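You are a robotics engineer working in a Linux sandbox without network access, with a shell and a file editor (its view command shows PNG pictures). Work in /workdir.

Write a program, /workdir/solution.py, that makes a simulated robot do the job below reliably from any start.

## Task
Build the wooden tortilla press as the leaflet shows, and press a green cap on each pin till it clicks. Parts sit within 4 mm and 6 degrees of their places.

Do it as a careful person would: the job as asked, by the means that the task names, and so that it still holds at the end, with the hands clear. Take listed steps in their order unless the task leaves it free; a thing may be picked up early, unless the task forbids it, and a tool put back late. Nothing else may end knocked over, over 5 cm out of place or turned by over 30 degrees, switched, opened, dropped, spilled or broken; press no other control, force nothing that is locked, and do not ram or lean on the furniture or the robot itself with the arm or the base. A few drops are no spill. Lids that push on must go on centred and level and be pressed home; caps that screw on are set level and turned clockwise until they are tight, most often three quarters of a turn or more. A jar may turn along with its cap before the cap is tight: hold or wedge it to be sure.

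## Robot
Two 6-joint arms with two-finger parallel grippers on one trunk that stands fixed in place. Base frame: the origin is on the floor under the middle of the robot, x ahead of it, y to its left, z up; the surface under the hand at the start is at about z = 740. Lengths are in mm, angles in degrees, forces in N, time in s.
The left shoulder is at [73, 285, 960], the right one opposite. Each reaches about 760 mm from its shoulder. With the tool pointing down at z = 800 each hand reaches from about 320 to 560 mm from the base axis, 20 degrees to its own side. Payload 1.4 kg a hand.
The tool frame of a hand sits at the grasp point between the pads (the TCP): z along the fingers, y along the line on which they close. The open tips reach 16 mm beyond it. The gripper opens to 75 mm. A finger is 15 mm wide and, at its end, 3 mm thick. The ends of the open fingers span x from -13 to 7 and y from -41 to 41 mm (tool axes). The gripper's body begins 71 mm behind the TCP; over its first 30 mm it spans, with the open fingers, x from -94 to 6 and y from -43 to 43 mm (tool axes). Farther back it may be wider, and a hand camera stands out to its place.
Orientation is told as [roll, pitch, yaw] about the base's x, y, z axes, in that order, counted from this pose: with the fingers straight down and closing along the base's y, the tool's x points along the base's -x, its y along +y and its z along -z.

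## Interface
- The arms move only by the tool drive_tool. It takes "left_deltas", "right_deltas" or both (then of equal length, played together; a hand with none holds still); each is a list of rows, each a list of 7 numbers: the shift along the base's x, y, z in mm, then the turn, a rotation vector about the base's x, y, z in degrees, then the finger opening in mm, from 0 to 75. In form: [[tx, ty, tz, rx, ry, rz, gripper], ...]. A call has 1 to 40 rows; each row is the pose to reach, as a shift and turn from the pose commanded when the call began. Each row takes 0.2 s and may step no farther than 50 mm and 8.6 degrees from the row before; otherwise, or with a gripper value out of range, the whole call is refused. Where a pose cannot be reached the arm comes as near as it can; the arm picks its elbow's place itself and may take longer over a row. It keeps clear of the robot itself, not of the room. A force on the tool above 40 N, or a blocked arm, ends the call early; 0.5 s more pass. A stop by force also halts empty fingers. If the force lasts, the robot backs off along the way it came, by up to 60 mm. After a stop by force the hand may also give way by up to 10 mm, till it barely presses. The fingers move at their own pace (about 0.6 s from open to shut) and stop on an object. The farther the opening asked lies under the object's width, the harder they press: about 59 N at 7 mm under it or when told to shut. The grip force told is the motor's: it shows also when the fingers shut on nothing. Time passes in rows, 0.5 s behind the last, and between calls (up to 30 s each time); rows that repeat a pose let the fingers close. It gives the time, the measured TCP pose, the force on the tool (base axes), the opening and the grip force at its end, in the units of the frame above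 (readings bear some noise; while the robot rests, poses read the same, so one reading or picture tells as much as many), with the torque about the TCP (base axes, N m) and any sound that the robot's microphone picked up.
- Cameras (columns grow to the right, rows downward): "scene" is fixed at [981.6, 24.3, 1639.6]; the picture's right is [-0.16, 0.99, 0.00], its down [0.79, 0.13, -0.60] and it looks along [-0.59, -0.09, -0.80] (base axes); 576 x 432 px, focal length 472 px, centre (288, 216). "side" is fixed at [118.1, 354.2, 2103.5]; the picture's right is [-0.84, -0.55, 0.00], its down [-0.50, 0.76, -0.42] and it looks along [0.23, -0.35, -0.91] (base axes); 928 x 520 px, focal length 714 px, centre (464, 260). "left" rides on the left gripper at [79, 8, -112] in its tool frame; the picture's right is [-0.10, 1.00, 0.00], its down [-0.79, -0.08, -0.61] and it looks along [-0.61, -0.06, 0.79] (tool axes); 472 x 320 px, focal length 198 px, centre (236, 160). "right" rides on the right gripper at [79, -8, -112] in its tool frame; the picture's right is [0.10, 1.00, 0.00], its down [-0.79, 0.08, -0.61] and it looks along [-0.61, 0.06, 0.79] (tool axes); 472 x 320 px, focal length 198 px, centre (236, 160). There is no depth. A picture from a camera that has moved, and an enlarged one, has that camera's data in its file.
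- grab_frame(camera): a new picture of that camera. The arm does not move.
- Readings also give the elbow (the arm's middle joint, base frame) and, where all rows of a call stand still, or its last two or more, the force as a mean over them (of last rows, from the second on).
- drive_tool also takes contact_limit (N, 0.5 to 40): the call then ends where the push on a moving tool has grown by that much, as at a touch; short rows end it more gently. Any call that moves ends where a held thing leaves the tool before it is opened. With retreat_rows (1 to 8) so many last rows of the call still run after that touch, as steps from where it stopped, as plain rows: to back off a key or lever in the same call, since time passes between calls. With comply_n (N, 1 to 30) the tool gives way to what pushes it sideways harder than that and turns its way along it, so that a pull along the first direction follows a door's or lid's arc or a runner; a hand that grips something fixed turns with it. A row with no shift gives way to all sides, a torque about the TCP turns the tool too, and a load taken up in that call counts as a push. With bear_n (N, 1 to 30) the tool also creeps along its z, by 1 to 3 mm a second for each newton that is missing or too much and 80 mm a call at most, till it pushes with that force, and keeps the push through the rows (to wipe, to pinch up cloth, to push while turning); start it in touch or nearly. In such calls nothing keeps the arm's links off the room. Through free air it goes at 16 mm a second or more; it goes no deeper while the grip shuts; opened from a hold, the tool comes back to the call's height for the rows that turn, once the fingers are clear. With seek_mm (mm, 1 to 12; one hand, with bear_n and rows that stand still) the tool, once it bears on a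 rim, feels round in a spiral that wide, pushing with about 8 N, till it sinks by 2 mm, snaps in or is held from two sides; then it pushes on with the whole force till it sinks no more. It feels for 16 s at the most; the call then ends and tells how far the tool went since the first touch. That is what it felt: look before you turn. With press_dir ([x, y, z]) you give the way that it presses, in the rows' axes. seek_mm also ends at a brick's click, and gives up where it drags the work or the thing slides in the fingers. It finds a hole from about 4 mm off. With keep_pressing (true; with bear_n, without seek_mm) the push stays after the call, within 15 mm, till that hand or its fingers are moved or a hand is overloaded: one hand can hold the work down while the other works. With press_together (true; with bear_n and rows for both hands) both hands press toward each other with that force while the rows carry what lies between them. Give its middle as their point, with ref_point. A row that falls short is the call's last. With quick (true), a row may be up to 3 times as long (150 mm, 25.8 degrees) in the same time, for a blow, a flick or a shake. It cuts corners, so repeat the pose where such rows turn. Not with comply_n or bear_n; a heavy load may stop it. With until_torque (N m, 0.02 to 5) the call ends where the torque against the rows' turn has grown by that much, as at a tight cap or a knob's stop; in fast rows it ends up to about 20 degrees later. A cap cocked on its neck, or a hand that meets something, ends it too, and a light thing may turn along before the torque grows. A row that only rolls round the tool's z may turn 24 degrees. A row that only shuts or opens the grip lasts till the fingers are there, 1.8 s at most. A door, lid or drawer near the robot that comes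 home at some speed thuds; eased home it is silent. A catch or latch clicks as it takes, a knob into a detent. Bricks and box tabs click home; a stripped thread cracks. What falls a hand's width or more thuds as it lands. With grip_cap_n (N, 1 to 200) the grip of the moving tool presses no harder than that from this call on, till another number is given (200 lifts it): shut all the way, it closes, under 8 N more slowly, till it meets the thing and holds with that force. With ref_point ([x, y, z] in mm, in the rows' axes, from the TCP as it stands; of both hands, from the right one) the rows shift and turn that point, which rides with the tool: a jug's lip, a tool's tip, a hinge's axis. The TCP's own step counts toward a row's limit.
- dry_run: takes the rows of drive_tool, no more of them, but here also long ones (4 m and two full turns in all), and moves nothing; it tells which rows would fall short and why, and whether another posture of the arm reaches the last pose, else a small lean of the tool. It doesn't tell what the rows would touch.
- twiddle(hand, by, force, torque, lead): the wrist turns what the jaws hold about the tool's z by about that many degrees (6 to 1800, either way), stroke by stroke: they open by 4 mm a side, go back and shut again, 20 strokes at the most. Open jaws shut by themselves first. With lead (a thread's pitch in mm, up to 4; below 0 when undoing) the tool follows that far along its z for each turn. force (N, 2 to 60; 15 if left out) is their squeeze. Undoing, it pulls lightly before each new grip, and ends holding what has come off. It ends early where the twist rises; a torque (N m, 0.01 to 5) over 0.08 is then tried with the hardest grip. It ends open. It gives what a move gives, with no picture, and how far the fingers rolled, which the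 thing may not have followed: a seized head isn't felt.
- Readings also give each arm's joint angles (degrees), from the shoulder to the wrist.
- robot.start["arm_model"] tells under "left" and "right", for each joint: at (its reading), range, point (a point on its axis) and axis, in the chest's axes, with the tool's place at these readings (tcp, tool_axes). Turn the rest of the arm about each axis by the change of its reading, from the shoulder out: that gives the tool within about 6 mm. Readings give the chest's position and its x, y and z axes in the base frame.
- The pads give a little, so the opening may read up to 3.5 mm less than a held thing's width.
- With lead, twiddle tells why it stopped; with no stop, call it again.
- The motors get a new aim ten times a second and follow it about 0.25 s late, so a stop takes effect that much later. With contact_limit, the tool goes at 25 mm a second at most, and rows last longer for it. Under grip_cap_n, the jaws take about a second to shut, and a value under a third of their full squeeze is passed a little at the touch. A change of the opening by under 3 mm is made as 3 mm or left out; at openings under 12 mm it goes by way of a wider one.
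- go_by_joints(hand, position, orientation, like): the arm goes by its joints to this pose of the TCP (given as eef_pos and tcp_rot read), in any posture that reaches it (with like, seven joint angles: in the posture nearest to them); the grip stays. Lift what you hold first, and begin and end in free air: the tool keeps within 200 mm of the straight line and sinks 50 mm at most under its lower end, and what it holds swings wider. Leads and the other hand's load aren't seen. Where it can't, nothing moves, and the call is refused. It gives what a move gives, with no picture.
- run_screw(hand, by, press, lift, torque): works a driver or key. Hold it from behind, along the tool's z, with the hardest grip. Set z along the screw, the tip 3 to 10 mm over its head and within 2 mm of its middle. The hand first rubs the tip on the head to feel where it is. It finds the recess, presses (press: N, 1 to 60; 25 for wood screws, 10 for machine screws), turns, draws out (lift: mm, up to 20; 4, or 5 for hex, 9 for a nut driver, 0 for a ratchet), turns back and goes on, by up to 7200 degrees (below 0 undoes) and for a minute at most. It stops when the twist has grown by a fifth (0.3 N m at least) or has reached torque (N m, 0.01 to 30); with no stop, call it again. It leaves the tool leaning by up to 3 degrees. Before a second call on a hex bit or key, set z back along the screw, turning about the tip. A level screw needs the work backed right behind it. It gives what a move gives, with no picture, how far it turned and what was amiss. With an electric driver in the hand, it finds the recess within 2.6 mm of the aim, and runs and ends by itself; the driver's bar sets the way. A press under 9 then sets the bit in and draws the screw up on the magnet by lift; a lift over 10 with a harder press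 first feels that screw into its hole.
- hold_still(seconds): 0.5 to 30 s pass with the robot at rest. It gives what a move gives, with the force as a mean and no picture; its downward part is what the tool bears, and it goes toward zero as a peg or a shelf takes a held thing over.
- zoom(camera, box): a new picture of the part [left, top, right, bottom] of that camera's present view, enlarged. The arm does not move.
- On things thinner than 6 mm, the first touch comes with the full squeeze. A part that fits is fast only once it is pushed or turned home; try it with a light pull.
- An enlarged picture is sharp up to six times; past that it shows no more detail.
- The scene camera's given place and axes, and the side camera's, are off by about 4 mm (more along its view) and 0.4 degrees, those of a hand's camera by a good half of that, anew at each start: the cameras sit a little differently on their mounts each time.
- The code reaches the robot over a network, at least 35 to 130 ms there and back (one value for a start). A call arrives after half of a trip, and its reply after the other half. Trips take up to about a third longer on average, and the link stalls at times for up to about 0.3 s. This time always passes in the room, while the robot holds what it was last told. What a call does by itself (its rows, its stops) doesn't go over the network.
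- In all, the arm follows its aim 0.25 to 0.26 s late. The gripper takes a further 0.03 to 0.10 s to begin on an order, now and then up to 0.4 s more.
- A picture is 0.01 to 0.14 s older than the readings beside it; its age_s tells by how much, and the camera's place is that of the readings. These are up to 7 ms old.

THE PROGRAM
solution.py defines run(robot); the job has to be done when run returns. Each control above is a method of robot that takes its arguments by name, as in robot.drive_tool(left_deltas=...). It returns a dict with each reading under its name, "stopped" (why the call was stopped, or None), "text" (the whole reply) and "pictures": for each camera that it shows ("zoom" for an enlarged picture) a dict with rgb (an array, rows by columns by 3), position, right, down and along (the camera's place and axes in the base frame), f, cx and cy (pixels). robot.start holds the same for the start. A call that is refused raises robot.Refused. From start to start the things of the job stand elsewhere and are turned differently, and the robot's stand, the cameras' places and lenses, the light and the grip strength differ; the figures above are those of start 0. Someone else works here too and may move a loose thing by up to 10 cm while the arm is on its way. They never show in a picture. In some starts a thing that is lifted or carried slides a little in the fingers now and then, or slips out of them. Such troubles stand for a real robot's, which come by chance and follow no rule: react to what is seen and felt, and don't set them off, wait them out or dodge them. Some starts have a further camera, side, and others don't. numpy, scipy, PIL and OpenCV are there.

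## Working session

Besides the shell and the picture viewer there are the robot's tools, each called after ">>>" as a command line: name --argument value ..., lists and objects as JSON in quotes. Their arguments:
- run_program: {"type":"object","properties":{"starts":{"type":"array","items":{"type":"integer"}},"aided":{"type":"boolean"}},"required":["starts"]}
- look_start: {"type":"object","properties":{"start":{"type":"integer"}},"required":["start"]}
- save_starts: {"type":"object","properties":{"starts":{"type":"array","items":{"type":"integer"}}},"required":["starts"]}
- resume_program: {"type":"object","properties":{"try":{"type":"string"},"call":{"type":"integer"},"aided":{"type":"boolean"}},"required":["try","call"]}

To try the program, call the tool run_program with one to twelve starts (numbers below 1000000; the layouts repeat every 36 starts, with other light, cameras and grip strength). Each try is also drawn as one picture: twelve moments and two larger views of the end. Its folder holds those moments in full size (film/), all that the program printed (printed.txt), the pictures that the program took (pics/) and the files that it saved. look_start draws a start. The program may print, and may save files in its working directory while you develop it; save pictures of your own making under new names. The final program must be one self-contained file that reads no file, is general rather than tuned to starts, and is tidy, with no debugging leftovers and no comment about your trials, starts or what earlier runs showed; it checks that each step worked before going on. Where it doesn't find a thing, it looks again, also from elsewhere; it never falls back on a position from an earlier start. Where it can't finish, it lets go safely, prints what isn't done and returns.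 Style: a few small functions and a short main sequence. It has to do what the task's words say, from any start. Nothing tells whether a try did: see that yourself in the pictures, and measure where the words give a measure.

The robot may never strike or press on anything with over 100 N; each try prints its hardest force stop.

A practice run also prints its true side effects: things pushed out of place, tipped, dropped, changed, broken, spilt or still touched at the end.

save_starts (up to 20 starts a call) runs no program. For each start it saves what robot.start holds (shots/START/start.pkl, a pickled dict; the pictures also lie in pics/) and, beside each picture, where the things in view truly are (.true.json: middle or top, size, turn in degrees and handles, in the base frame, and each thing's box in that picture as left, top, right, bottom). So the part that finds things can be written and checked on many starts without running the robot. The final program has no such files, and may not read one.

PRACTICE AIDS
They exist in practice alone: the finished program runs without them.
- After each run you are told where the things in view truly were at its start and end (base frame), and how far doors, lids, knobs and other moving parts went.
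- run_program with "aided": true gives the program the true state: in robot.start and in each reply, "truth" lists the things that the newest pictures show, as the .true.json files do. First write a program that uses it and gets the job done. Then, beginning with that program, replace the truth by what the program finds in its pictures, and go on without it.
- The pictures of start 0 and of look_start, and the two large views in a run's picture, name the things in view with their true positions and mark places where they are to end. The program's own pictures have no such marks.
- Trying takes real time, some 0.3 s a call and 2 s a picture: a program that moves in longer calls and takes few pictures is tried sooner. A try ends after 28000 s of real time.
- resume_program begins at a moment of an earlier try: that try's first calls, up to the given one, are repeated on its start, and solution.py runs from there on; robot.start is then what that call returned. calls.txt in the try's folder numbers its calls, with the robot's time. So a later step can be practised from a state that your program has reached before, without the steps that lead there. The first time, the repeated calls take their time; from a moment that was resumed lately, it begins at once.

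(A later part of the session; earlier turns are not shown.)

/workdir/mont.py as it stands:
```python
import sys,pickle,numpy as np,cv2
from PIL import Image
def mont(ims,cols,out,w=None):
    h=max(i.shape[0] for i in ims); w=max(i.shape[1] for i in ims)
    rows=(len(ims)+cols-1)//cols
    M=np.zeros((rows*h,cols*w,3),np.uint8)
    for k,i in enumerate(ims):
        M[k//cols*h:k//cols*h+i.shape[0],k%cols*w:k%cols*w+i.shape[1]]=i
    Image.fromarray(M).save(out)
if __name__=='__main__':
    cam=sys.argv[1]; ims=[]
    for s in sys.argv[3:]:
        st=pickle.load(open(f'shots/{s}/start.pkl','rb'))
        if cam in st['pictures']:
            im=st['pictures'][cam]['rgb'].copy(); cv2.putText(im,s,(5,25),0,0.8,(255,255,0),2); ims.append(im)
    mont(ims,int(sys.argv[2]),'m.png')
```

View /workdir/runs/017_start40/film.png

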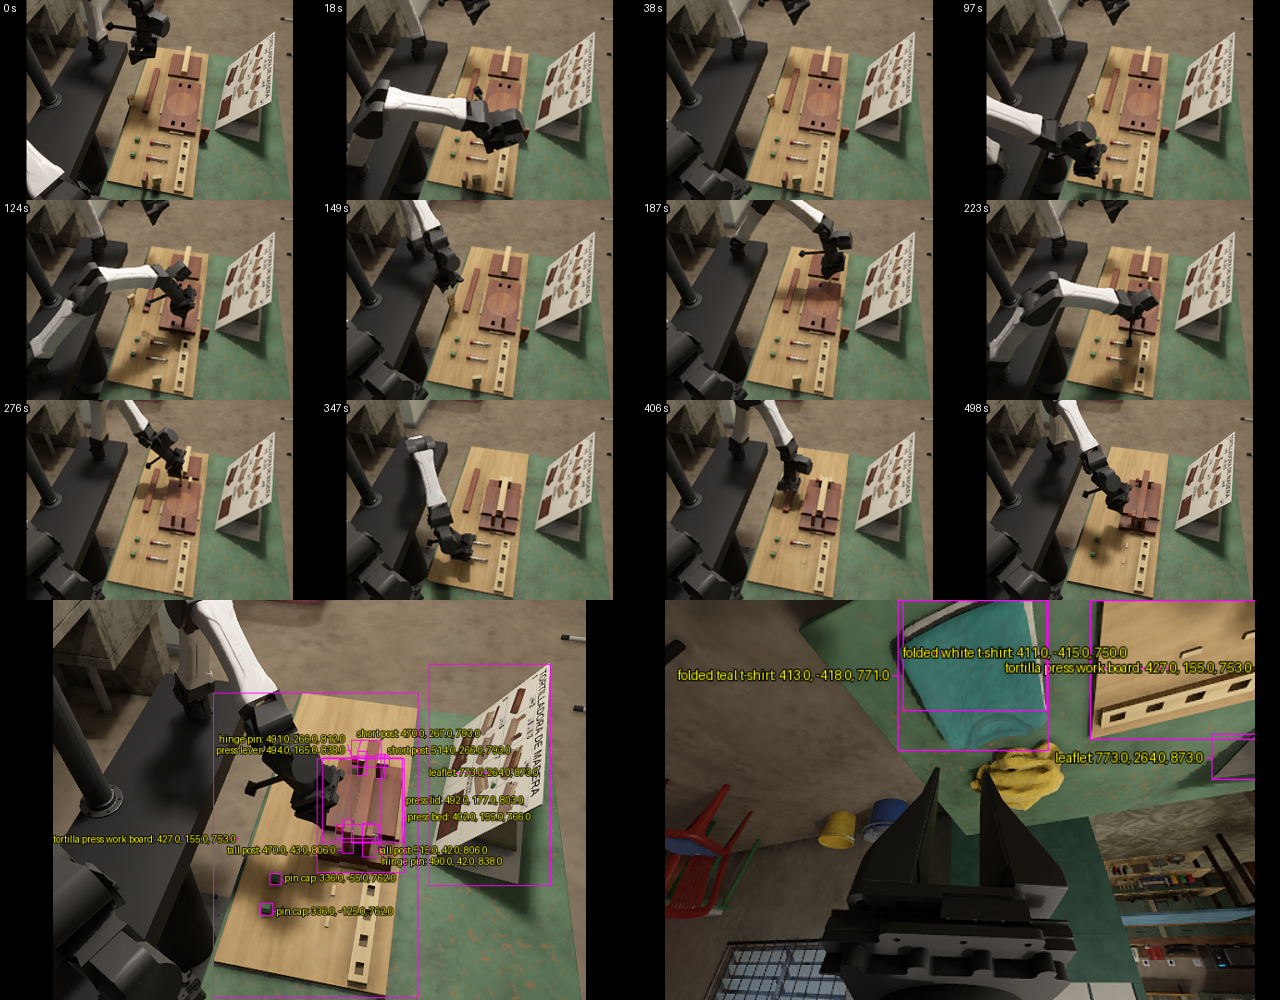

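```bash
cd /workdir && cat load.py && cat runs/017_start40/notes.txt | cut -c1-170 | head -230
```

```text
import sys,pickle,glob,json,time,os
for f in sorted(glob.glob('lib/[a-y]*.py'),key=lambda f:f.replace('b2_','c2_').replace('c_','c1_')): exec(compile(open(f).read(),f,'exec'))
from mont import mont
from logtools import *
np.set_printoptions(precision=2,suppress=True,linewidth=200)
def things(n):
    T={}
    for f in glob.glob(f'shots/{n%36}/pics/*.true.json'):
        for t in json.load(open(f))['things']: T[(t['name'],tuple(t.get('centre',t.get('top',[]))))]=t
    return list(T.values())
def draw(v,bodies,sc=1,solids=None):
    im=cv2.resize(v.rgb,None,fx=sc,fy=sc,interpolation=cv2.INTER_CUBIC)
    for b in bodies:
        k=visible_edges(v,b,solids or bodies);u=(outline(v,b,k)[1]*sc).astype(int);im[u[:,1],u[:,0]]=(0,255,255)
    return im
class Stub:
    def __init__(s,n): s.start=pickle.load(open(f'shots/{n}/start.pkl','rb'))
def cached(run):
    rig,views=pickle.load(open(f'cache/{run}.pkl','rb'))
    for v in views: v.image=cv2.GaussianBlur(v.rgb.astype(np.float32),(0,0),.7)
    n=int(run.split('start')[1]);th=things(n);bed=np.array([t['centre'] for t in th if t['name']=='press bed'][0])-(0,0,14)
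    for t in th: t['p']=carry(rig.stage.T,[np.array(t.get('centre',(0,0,0)))-bed])[0]
    return rig,views,th
RUNS=sorted(os.path.basename(f)[:-4] for f in glob.glob('cache/0*.pkl'))
def note(*a): print(*[round(float(x),2) if isinstance(x,(float,np.floating)) else x for x in a])
40 leaflet [0.  0.8 0.4 0.6 0.5 0.3 0.3 0.3 0.3 0.3 0.3 0.3 0.2 0.8 0.8 0.8 0.8] 0
40 lid [0.  0.9 0.6 0.9 0.  0.6 0.9 0.  0.9 0.  0.6 0.6 0.  0.9 0.  0.  0. ] 0.0
40 lever [0.  0.9 0.9 0.9 0.  0.  0.8 0.  0.  0.  0.  0.  0.  0.9 0.9 0.9 0.9] 0.88
40 pin [0.  0.8 0.8 0.  0.5 0.  0.4 0.4 0.8 0.  0.2 0.4 0.5 0.8 0.8 0.  0. ] 0.0
40 pin [0.  0.8 0.5 0.  0.  0.  0.8 0.4 0.6 0.2 0.  0.4 0.  0.8 0.8 0.  0. ] 0.0
40 cap [0.  0.8 0.8 0.7 0.7 0.7 0.6 0.  0.  0.5 0.6 0.4 0.5 0.8 0.8 0.8 0.8] 0.8
45 cap [0.  0.8 0.6 0.6 0.6 0.5 0.5 0.4 0.4 0.  0.4 0.  0.  0.8 0.8 0.8 0.8] 0.78
45 cap [0.  0.8 0.  0.  0.5 0.6 0.4 0.5 0.5 0.6 0.  0.3 0.2 0.8 0.8 0.8 0.8] 0.76
49 cap [0.  0.8 0.6 0.5 0.5 0.6 0.5 0.5 0.5 0.4 0.3 0.  0.3 0.8 0.8 0.8 0.8] 0.76
49 tall post [0.  0.8 0.9 0.6 0.9 0.4 0.8 0.5 0.5 0.  0.9 0.5 0.9 0.9 0.6 0.6 0.9] 0.65
49 tall post [0.  0.8 0.6 0.4 0.8 0.5 0.5 0.  0.5 0.6 0.6 0.3 0.4 0.8 0.7 0.7 0.8] 0.75
49 short post [0.  0.9 0.9 0.9 0.8 0.  0.  0.3 0.  0.  0.4 0.  0.4 0.9 0.6 0.6 0.9] 0.6
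49 short post [0.  0.8 0.  0.  0.  0.  0.  0.  0.  0.  0.3 0.  0.  0.8 0.6 0.6 0.8] 0.62
52 regain [-0.   0.1 -0.   0.  -0.   0. ] [': [[1.0, 0.0, 0.0], [0.0, 1.0, 0.0], [0.0, 0.0, 1.0]]time: 93.2\nleft_eef_pos: [293.2, 409.1, 1038.4]\nleft_tcp_rot: [0.1, -19
53 CHECKPOINT found 94.2
53 JOB tall post (21.8, -112, 54.1)
53 plan tall post 3.57 [(0, 1, 36), (1, 1, 36)] 2
53 plan tall post 4.01 [(0, 1, 190), (2, 1, 190)] 8
57   confirm tall post 0.87 377 [-0.2  0.1  0.1  0.3  0.5 -0.5] [0.1 0.1 0.2 0.1 0.1 0.3]
59   arrive [-1.4 -0.1  0.8  0.2  0.3 -0.2]
60   width 31.3
64   confirm tall post 0.83 292 [ 2.3  1.1  0.7  0.1  0.2 -0.2] [0.3 0.1 0.1 0.1 0.2 0.4]
64 plan tall post 3.1 [(0, 1, 208), (1, 1, 208)] 2
68   confirm tall post 0.87 262 [ 0.8 -0.   0.5  0.1 -0.9  0.4] [0.2 0.1 0.1 0.1 0.2 0.3]
72   confirm tall post 0.86 249 [-0.   0.  -0.1 -0.  -0.   0. ] [0.2 0.1 0.1 0.1 0.2 0.4]
78   lined up False [ 0.8  0.  27.4  0.1 -0.2  0. ] [ 0. -0.  0.]
79     step [ 0.  -0.5 22.   0.  -0.1  0. ]
80     step [ 0.3  0.1 17.6 -0.  -0.1  0.1]
84   confirm tall post 0.87 210 [-0.1 -0.  -0.5 -0.1  1.1 -0.1] [0.2 0.1 0.1 0.1 0.2 0.4]
88   lined up True [-0.7  0.1 20.  -0.5  0.7 -0.2] [-0.4 -0.1 -0. ]
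89     step [-1.   0.   8.9 -0.3  0.4 -0.1]
90     step [-0.7 -0.7 -0.8 -0.1  0.1  0. ]
96   confirm tall post 0.87 312 [0.2 0.2 1.3 0.  0.3 0.1] [0.1 0.1 0.1 0.1 0.2 0.3]
96   miss tall post [-0.4 -0.4  0.4 -0.   0.3  0.1]
97 CHECKPOINT tall post 140.4
97 JOB short post (21.8, 112, 41.5)
97 plan short post 3.22 [(0, 0, 47), (2, 0, 47)] 2
97 plan short post 3.69 [(0, 0, 50), (2, 0, 50)] 2
102   confirm short post 0.85 359 [ 0.4 -0.2 -1.  -0.1  0.1 -0.1] [0.2 0.2 0.2 0.1 0.2 0.4]
105   arrive [-0.8 -0.4  0.3  0.2  0.5  0. ]
106   width 31.4
110   confirm short post 0.83 302 [-1.  -0.   1.1 -1.3 -0.5 -0.2] [0.2 0.1 0.2 0.1 0.2 0.4]
110 plan short post 3.08 [(0, 0, 208), (2, 0, 208)] 2
114   confirm short post 0.84 229 [-0.5  0.1  0.3  0.4  1.5  0.7] [0.2 0.1 0.2 0.1 0.2 0.3]
118   confirm short post 0.83 245 [ 0.1  0.   0.6 -0.1  0.8 -0.1] [0.1 0.  0.2 0.1 0.2 0.3]
123   lined up True [ 0.1  0.3 26.8 -0.  -0.2  0. ] [ 0. -0.  0.]
124     step [-0.7 -0.6 20.6  0.  -0.   0.1]
125     step [-0.5 -0.  13.7  0.  -0.   0.1]
126     step [-0.6  0.1  8.3 -0.   0.   0. ]
127     step [-0.4 -0.6  2.1 -0.   0.3  0.1]
128     step [-0.7  0.4  0.8 -0.   0.2  0. ]
134   confirm short post 0.88 289 [ 0.5  0.2 -1.3  0.1 -0.3 -0.2] [0.1 0.1 0.1 0.2 0.2 0.3]
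134   miss short post [ 0.1 -0.2  0.  -0.   0.1 -0.2]
135 CHECKPOINT short post 187.2
135 JOB tall post (-21.8, -112, 54.1)
135 plan tall post 3.82 [(0, 1, 11), (2, 1, 11)] 6
140   confirm tall post 0.87 362 [ 0.1  0.1  0.1 -0.   0.  -0.3] [0.1 0.1 0.2 0.1 0.1 0.3]
142   arrive [ 1.3 -0.2 -0.7  0.  -0.1 -0.1]
143   width 13.4
147   confirm tall post 0.88 370 [ 1.4 -1.3 -0.7 -0.1  0.6  1.2] [0.1 0.2 0.1 0.1 0.1 0.3]
147 plan tall post 3.24 [(0, 1, 208), (2, 1, 208)] 2
151   confirm tall post 0.83 319 [-0.1  0.1 -0.4 -0.7 -0.2 -0.5] [0.1 0.2 0.1 0.1 0.1 0.2]
155   confirm tall post 0.87 329 [-0.   0.2  0.2  0.6 -0.1  0.1] [0.1 0.1 0.1 0.1 0.1 0.2]
158   lined up True [-0.3 -0.1 26.1 -0.3  0.  -0.1] [ 0. -0.  0.]
159     step [-0.4 -0.9 21.7 -0.3  0.1 -0.2]
163   confirm tall post 0.87 350 [ 0.  -0.1 -0.4  0.5  0.1  0. ] [0.  0.1 0.1 0.1 0.1 0.2]
168   lined up True [ 0.4  1.  24.6  0.3 -0.1  0. ] [ 0.1 -0.7  0. ]
169     step [-0.4 -0.1 20.7  0.1  0.2  0. ]
173   confirm tall post 0.89 307 [ 0.1 -0.2  0.  -0.  -0.1  0. ] [0.  0.1 0.1 0.1 0.1 0.2]
179   lined up False [ 0.1  1.2 23.5  0.4 -0.1  0. ] [ 0.4 -0.3  0. ]
180     step [ 0.3  0.4 15.6 -0.  -0.1  0.1]
181     step [ 0.5 -0.3  4.7 -0.1  0.2  0.1]
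182     step [-0.1  0.3 -0.9 -0.   0.   0.1]
188   confirm tall post 0.88 273 [ 0.4  0.3  0.2 -0.1 -0.  -0.3] [0.1 0.1 0.1 0.1 0.2 0.4]
188   miss tall post [-0.  -0.2  0.4  0.2 -0.1 -0.1]
189 CHECKPOINT tall post 250.1
189 JOB short post (-21.8, 112, 41.5)
189 plan short post 3.75 [(0, 0, 50), (2, 0, 50)] 2
194   confirm short post 0.84 359 [ 0.4  0.1 -0.   0.3 -0.3 -0.3] [0.1 0.1 0.1 0.1 0.1 0.4]
196   arrive [-0.8 -0.2 -1.   0.  -0.  -0.1]
197   width 31.2
201   confirm short post 0.84 324 [-1.   0.3 -0.1 -0.5  0.  -0.1] [0.2 0.1 0.1 0.1 0.2 0.4]
201 plan short post 3.17 [(0, 0, 208), (2, 0, 208)] 2
205   confirm short post 0.81 323 [-0.4  0.1  0.4 -0.2 -0.7  0.9] [0.2 0.1 0.1 0.1 0.1 0.3]
209   confirm short post 0.84 329 [ 0.7 -0.  -0.3  0.1  0.9 -0.6] [0.1 0.  0.1 0.1 0.1 0.2]
211   lined up True [-0.6  0.5 27.1  0.   0.   0.2] [ 0. -0.  0.]
212     step [ 0.7 -0.  18.2 -0.  -0.4  0.2]
213     step [ 0.7  0.4 10.1 -0.  -0.3  0.1]
214     step [ 0.3 -0.3  1.8 -0.  -0.3  0.2]
215     step [ 0.1  0.6 -0.3 -0.  -0.1  0. ]
221   confirm short post 0.85 284 [-0.6  0.1 -0.2  0.3  0.5 -0.2] [0.1 0.1 0.1 0.3 0.2 0.3]
221   miss short post [ 0.7 -0.3  0.  -0.2 -0.5 -0.1]
222 CHECKPOINT short post 294.5
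222 JOB lid (0, 0, 28)
222 plan lid 3.89 [(0, 0, 48), (1, 0, 48)] 2
227   confirm lid 0.87 867 [ 0.1  0.   0.   0.1 -0.2 -0.1] [0.1 0.2 0.3 0.1 0.2 0.1]
228   arrive [-1.2  0.9 -0.9  0.1 -0.4  0.2]
229   width 27.9
234   confirm lid 0.88 708 [ 0.3  1.1 -0.6 -0.3  0.2  0.6] [0.1 0.5 0.3 0.1 0.2 0.1]
234 plan lid 3.62 [(0, 0, 54), (1, 0, 54)] 2
237   confirm lid 0.88 159 [-0.  -0.   1.4  0.2 -0.1 -0.2] [0.5 2.5 0.6 0.6 0.6 0.1]
240   confirm lid 0.89 147 [-0.   0.   0.1  0.  -0.  -0. ] [0.5 2.7 0.5 0.6 0.7 0.1]
241   lined up True [-0.5 -0.5 31.7  0.1  0.1  0.1] [ 0. -0.  0.]
242     step [ 0.8 -1.1 29.3 -0.  -0.3 -0. ]
245   confirm lid 0.88 147 [-0.1  0.  -0.2  0.8 -0.1 -0.2] [0.5 2.8 0.5 0.6 0.7 0.1]
248   lined up True [-0.2 -0.4 31.5 -0.2  0.2  0.2] [ 0.3 -0.5  0. ]
249     step [ 0.2 -1.5 25.8 -0.2  0.2  0.1]
250     step [ 0.  -0.9 19.3 -0.  -0.1  0.1]
251     step [ 1.  -1.7 13.4 -0.1 -0.2  0. ]
252     step [-1.3 -0.2  4.5 -0.   0.1  0. ]
253     step [-0.1 -1.1 -0.1 -0.1 -0.   0.1]
260   confirm lid 0.89 801 [ 0.  -0.  -0.4  0.  -0.   0.1] [0.1 0.1 0.2 0.1 0.2 0.1]
260   miss lid [-0.5 -0.7 -0.4 -0.   0.   0.2]
261 CHECKPOINT lid 337.6
261 JOB pin (-0.8, 112, 61.3)
261 plan pin 4.26 [(0, 0, 5), (2, 0, 5)] 39
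261 plan pin 4.35 [(0, 0, 4), (16, 0, 4)] 43
266   confirm pin 0.89 323 [ 0.  -0.   1.2 -0.3 -1.1  0.2] [0.1 0.1 0.2 0.8 0.2 0.1]
268   arrive [-0.2 -1.   0.5 -0.1 -0.  -0. ]
269   width 19.1
273   confirm pin 0.88 210 [ 1.5  0.4  0.9  0.6 -0.   0.5] [0.2 0.1 0.2 0.8 0.3 0.1]
273 plan pin 3.51 [(0, 0, 112), (3, 0, 112)] 2
278   confirm pin 0.88 230 [ 0.3 -0.3 -0.1 -1.2 -0.1  0.2] [0.2 0.1 0.1 0.7 0.2 0.1]
283   confirm pin 0.87 222 [ 0.1 -0.   0.  -0.4 -0.   0. ] [0.2 0.1 0.1 0.5 0.2 0.1]
285   lined up True [-74.8  -0.   -0.3   0.3  -0.2   0.5] [-0.  0.  0.]
286     step [-67.3  -1.4  -0.9   0.1   0.   -0.1]
287     step [-60.9  -0.4  -1.6   0.4   0.2  -0.1]
288     step [-54.8  -0.1  -1.5   0.5   0.2  -0.1]
289     step [-49.3  -0.6  -1.3   0.5   0.1  -0.2]
290     step [-41.3  -0.5   0.1   0.3  -0.    0.3]
291     step [-34.6  -0.6  -1.4   0.4   0.1   0. ]
292     step [-28.2  -0.6  -1.4   0.4   0.1   0. ]
293     step [-20.6  -1.4  -1.3   0.3  -0.    0. ]
294     step [-14.6  -0.5  -1.6   0.3   0.1  -0.1]
295     step [-7.8 -0.2 -1.3  0.2  0.1 -0. ]
296     step [-1.7 -0.7 -1.4  0.4  0.2  0. ]
297     step [-0.4 -0.2  0.   0.4  0.1 -0.1]
304   confirm pin 0.88 209 [ 0.4 -0.2 -0.7  2.4 -0.4 -0. ] [0.1 0.1 0.2 0.7 0.2 0.1]
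304   miss pin [-0.5 -0.6 -1.   0.  -0.2 -0.4]
305 CHECKPOINT pin 392.0
305 JOB lever (0, 11.5, 86)
305 plan lever 3.93 [(0, 0, 68), (2, 0, 68)] 2
309   confirm lever 0.88 330 [-0.1  0.2  0.  -0.1 -1.3  0. ] [0.2 0.3 0.7 0.3 0.8 0.1]
316   arrive [ 0.5 -0.6 -0.9  0.8  0.3 -0.4]
317   width 27.7
320   confirm lever 0.88 220 [ 0.   0.3  0.3  0.1 -0.6 -0.1] [0.1 2.2 0.4 0.4 0.9 0.1]
320 plan lever 3.52 [(0, 0, 108), (2, 0, 108)] 2
325   confirm lever 0.86 550 [ 0.4 -1.2  0.2  0.2  2.2 -0.1] [0.1 0.3 0.4 0.2 0.3 0. ]
330   confirm lever 0.85 508 [-0.  -0.  -0.2 -0.1  0.2  0. ] [0.1 0.3 0.4 0.2 0.3 0. ]
334   lined up True [ -0.1  -0.5 -33.2   0.    0.2   0.1] [ 0. -0.  0.]
335     step [ -1.6  -0.7 -29.7   0.2  -0.1  -0. ]
340   confirm lever 0.86 567 [ 0.1 -0.4  0.2  0.5  0.8  0.1] [0.1 0.2 0.4 0.2 0.2 0. ]
345   lined up True [  0.9  -0.  -33.   -0.2   0.    0.2] [-0.4  0.   0. ]
346     step [  0.3   0.5 -27.4  -0.1  -0.   -0.1]
347     step [ -0.1   0.2 -20.5  -0.1  -0.1  -0.1]
348     step [  0.4   0.1 -14.   -0.   -0.1  -0. ]
349     step [ 1.4  0.6 -5.1 -0.1  0.1 -0. ]
350     step [ 0.5  0.5 -0.3 -0.  -0.1 -0.1]
356   confirm lever 0.87 329 [-0.5  0.7  1.  -0.1  0.7 -0.2] [0.2 0.3 0.8 0.3 0.6 0.1]
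356   miss lever [ 0.2  0.8 -0.1  0.2  0.5  0.2]
357 CHECKPOINT lever 447.9
357 JOB pin (-0.8, -112, 86.3)
357 plan pin 4.1 [(0, 0, 5), (1, 0, 5)] 50
362   confirm pin 0.88 339 [ 0.   0.   0.6 -0.5 -0.9  0.1] [0.1 0.1 0.1 0.8 0.2 0.1]
363   arrive [ 0.9 -0.3 -0.6 -0.1  0.2  0.4]
364   width 19.1
368   confirm pin 0.88 215 [0.8 0.4 0.3 0.3 0.2 0.9] [0.2 0.1 0.2 0.7 0.3 0.1]
368 plan pin 3.32 [(0, 0, 112), (1, 0, 112)] 2
373   confirm pin 0.88 245 [ 0.1 -0.3  0.  -0.8 -0.1  0.1] [0.2 0.1 0.1 0.6 0.2 0.1]
378   confirm pin 0.87 246 [ 0.1 -0.  -0.  -0.4  0.1  0. ] [0.2 0.  0.1 0.5 0.2 0.1]
381   lined up True [-75.3  -0.3  -0.6   0.3  -0.    0.2] [-0.  0.  0.]
382     step [-69.8  -0.3  -2.1   0.6   0.1  -0.1]
383     step [-63.5  -0.1  -0.8   0.5   0.   -0. ]
384     step [-55.3  -0.8  -0.9   0.2  -0.1   0. ]
385     step [-48.4  -0.3  -1.    0.3  -0.1  -0. ]
386     step [-41.8  -0.   -1.2   0.2   0.   -0.1]
387     step [-34.7  -0.3  -1.3   0.2  -0.1  -0. ]
388     step [-27.8  -0.   -1.1   0.5  -0.   -0.1]
389     step [-20.9  -0.5  -1.4   0.2   0.2  -0.1]
390     step [-14.7   0.3  -1.3   0.1   0.2  -0.1]
391     step [-7.5  0.2 -0.9  0.2  0.2  0.2]
392     step [-0.7 -0.7 -0.5  0.2  0.   0.1]
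399   confirm pin 0.84 177 [ -0.    1.3  -0.6 -10.1  -0.6  -1.1] [0.1 0.2 0.2 0.8 0.3 0.3]
399   miss pin [-1.3  0.  -1.  -0.  -0.6 -1.2]
400 CHECKPOINT pin 497.7
```

```bash
cd /workdir && cat logtools.py; python3 - <<'E'
import pickle,glob,collections,re
C=collections.Counter()
for f in sorted(glob.glob('runs/0*/log.pkl')):
    fh=open(f,'rb');pickle.load(fh)
    while 1:
        try: n,k,r=pickle.load(fh)
        except Exception: break
        if isinstance(r,str): C['REFUSED '+re.sub(r'-?[\d.]+','#',r)[:200]]+=1;continue
        for l in r['text'].split('\n'):
            if not l.startswith(('left_','right_','chest','time')): C[re.sub(r'-?\d[\d.]*','#',l)[:260]]+=1
for k,v in C.most_common(40): print(v,k)
E
cut -c1-200 runs/021_start40/notes.txt | tail -42
```

```text
import pickle,cv2,glob,os,numpy as np
def folder(run): return (glob.glob(f'runs/{run}') or sorted(glob.glob(f'runs/{run}*')))[-1]
def _unpack(d):
    d=dict(d)
    if d.get('pictures'): d['pictures']={k:dict(p,rgb=cv2.imread(p['file'])[...,::-1].copy()) for k,p in d['pictures'].items()}
    return d
def readlog(run):
    D=folder(run);f=open(D+'/log.pkl','rb');start=pickle.load(f);L=[]
    while True:
        try: n,k,r=pickle.load(f)
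        except (EOFError,pickle.UnpicklingError): break
        L.append((n,k,r))
    files=sorted(glob.glob(D+'/pics/*.png'),key=lambda f:-int(os.path.basename(f).split('_')[0]))
    first=[f for f in files if os.path.basename(f).startswith('000')];files=[f for f in files if f not in first]
    for k,p in (start.get('pictures') or {}).items(): p['file']=f'{D}/pics/000_{k}.png'
    for n,k,r in L:
        if not isinstance(r,str):
            for k,p in (r.get('pictures') or {}).items(): p['file']=files.pop() if files else None
    return _unpack(start),L
class EndOfLog(BaseException): pass
class Replay:
    replaying=True
    class Refused(Exception): pass
    def __init__(s,run,upto=None): s.start,s.L=readlog(run);s.i=0;s.run=run;s.upto=upto or len(s.L)
    def __getattr__(s,n):
        def call(**k):
            if s.i>=s.upto: raise EndOfLog(s.i)
            m,kk,r=s.L[s.i];s.i+=1
            if m!=n or kk.get('camera')!=k.get('camera'): raise EndOfLog(f'diverged at {s.i}: {m} vs {n}')
            if isinstance(r,str): raise s.Refused(r)
            return _unpack(r)
        return call
494 # times; it has an f, cx and cy of its own
379 left joints allow a turn about the tool's z of: [#, #]
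335 right joints allow a turn about the tool's z of: [#, #]
293 taken
8 REFUSED # is not a number from # to #
2 REFUSED row # steps farther than a row can; nothing moved
1 the right tool went since the first touch: [#, #, #]
1 stopped in row # (right hand): it sank and bears again, or is held from two sides; the commanded pose is now the measured one
1 right hand out of reach, approached as far as the arm can: row # (row #: the arm would meet the robot's body; short by # mm and # degrees)
1 heard: thud
1 heard: snap
405   confirm cap 0.86 221 [-0.1  0.4 -0.9  1.  -0.4 -0.3] [0.1 0.2 0.3 0.8 0.4 0.4]
406   arrive [ 0.8 -0.9  0.4  0.4  0.1 -0. ]
407   width 19.6
410   confirm cap 0.88 173 [ 0.7  0.4 -0.8  0.4  1.1  0.5] [0.3 0.1 0.4 0.7 0.5 0.4]
410 plan cap 6.65 [(0, 1, 224), (5, 1, 224)] 2
411 brace left 1.93 [ 1.   0.1 -0.1] [0.  0.8 0.6] [ 53.9  44.3 126.7 -67.  148.4 -25.1]
416   confirm pin 0.88 216 [-0.  -0.  -0.2 -4.  -0.   0. ] [0.1 0.2 0.2 0.7 0.2 0.3]
422   width 19.4 [-0.4 -0.7 -0.6  0.1 -0.3  0.6]
424 braced [('pin', [493.0, 42.0, 838.0]), ('pin', [491.0, 266.0, 812.0]), ('cap', [553.0, 38.0, 834.0]), ('bed', [492.0, 155.0, 766.0])]
428   confirm cap 0.87 229 [-0.8 -0.2  1.3  0.2 -0.7 -0.7] [0.1 0.1 0.2 0.6 0.4 0.4]
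433   confirm cap 0.86 209 [ 0.1  0.  -0.2 -0.2  0.1  0.1] [0.1 0.1 0.1 0.5 0.5 0.3]
440 False right [19.8 74.5 42.1 27.3 31.7 39.8] [-0.   0.9 -0.4] [16.9 -0.4  0.3]
441 10 [11.5 -1.7  0.9] [ 0.8  0.1 -0.2]
442    [('pin', [493.0, 41.0, 839.0]), ('pin', [491.0, 266.0, 812.0]), ('cap', [545.0, 40.0, 841.0]), ('bed', [492.0, 155.0, 766.0])]
443 5 [10.2 -1.  -1. ] [ 0.8  0.  -0.3]
444    [('pin', [493.0, 41.0, 838.0]), ('pin', [491.0, 266.0, 812.0]), ('cap', [543.0, 40.0, 838.0]), ('bed', [492.0, 155.0, 766.0])]
445 0 [ 2.6 -0.5 -1.2] [ 0.7 -0.  -0.5]
446    [('pin', [493.0, 41.0, 838.0]), ('pin', [491.0, 266.0, 812.0]), ('cap', [536.0, 40.0, 838.0]), ('bed', [492.0, 155.0, 766.0])]
447 CHECKPOINT cap on 554.2
448 2 [ 2.8 -1.2 -1.4  0.5  0.8  0.3] [-0.   0.8  0.9  0.  -0.2  0.3] [10.7, 2.7, -0.7] [-3.3, 1.4, 1.1] []
449 4 [ 2.  -1.1 -2.1  0.9  0.5  0.4] [ 0.1  0.9  1.1 -0.1 -0.2  0.3] [4.0, 0.2, -0.7] [-4.9, 1.1, -0.4] []
450 6 [ 0.9 -0.9 -2.2  1.   0.5  0.2] [ 0.4  1.2  1.4 -0.  -0.3  0.3] [8.0, 1.9, -0.9] [-7.9, 1.2, 1.2] []
451 8 [-0.3 -0.9 -2.4  0.9  0.7 -0. ] [ 0.5  1.4  1.5 -0.1 -0.3  0.3] [11.3, 1.0, -0.8] [-9.3, 0.9, 0.8] []
452     [('pin', [493.0, 42.0, 838.0]), ('pin', [491.0, 266.0, 812.0]), ('cap', [536.0, 41.0, 837.0]), ('bed', [492.0, 155.0, 766.0])]
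453 10 [-0.7 -0.4 -3.   1.1  0.7  0.2] [ 0.8  1.4  1.7 -0.1 -0.3  0.3] [13.6, 2.0, -1.6] [-10.4, 1.1, -0.6] []
454 12 [-1.6 -0.1 -3.1  1.2  0.6  0.4] [ 0.9  1.5  1.7 -0.1 -0.3  0.3] [9.2, 0.2, -1.8] [-12.8, 0.8, 1.0] []
455 14 [-2.8  0.7 -3.1  1.3  0.6  0.3] [ 0.9  1.6  1.8 -0.2 -0.4  0.3] [18.9, 2.3, -1.1] [-14.3, 2.6, 1.4] ['heard: snap']
456 16 [-4.5  0.7 -3.4  1.4  0.6  0.2] [ 0.3  1.3  1.9 -0.2 -0.4  0.4] [22.1, 2.7, -0.4] [-17.1, 1.3, -0.2] []
457     [('pin', [492.0, 41.0, 838.0]), ('pin', [491.0, 266.0, 812.0]), ('cap', [533.0, 40.0, 838.0]), ('bed', [492.0, 155.0, 766.0])]
458 18 [-5.1  1.  -3.4  1.5  0.6  0.2] [ 0.5  1.5  2.2 -0.2 -0.5  0.4] [23.9, 2.9, -1.2] [-19.4, 1.1, -0.8] []
459 20 [-5.8  1.5 -3.4  1.5  0.6  0.3] [ 0.5  1.6  2.3 -0.2 -0.5  0.4] [19.7, 1.2, -2.2] [-20.2, 1.5, -0.6] []
460 22 [-6.6  1.9 -3.3  1.5  0.5  0.5] [ 0.7  1.5  2.5 -0.3 -0.6  0.4] [18.3, 0.6, -3.1] [-23.2, 1.1, 1.5] []
461 24 [-7.2  2.4 -3.5  1.5  0.6  0.5] [ 0.7  1.7  2.6 -0.4 -0.6  0.4] [27.7, 3.5, -1.5] [-24.2, 1.7, 0.3] []
462     [('pin', [491.0, 40.0, 838.0]), ('pin', [491.0, 266.0, 812.0]), ('cap', [533.0, 39.0, 839.0]), ('bed', [492.0, 155.0, 766.0])]
463 26 [-8.6  2.  -3.9  1.6  0.6  0.3] [ 0.8  1.9  2.8 -0.4 -0.7  0.5] [29.3, 2.8, -1.8] [-26.8, 2.5, 0.4] []
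464 28 [-9.6  2.5 -4.   1.7  0.6  0.5] [ 1.   2.1  3.  -0.5 -0.7  0.6] [27.4, 2.5, -0.8] [-27.1, 1.1, 0.5] []
465 20 [-7.5  2.5 -2.8  1.7 -0.2  0.8] [ 0.4  1.7  2.  -0.3 -0.5  0.5] [26.4, 2.9, -1.6] [-21.9, 2.3, 0.2] []
466 10 [-5.5  0.3 -0.9  0.5 -0.6  0.7] [-0.8  0.6  1.1 -0.3 -0.3  0.4] [3.3, 0.5, -1.9] [-11.7, 1.7, 0.6] []
467 4 [-3.  -0.3  0.1  0.2 -1.1  1. ] [-1.4  0.1  0.7 -0.2 -0.3  0.5] [-3.0, -0.8, -1.4] [-5.4, 0.4, 0.6] []
468 0 [-1.3  0.5  1.5 -0.4 -0.9  0.6] [-1.7 -0.1  0.5 -0.2 -0.2  0.5] [-7.3, -1.5, -1.5] [-2.2, 1.1, 0.0] []
469     [('pin', [491.0, 40.0, 839.0]), ('pin', [491.0, 266.0, 812.0]), ('cap', [532.0, 39.0, 840.0]), ('bed', [492.0, 155.0, 766.0])]
470 CHECKPOINT pressed 577.7
```

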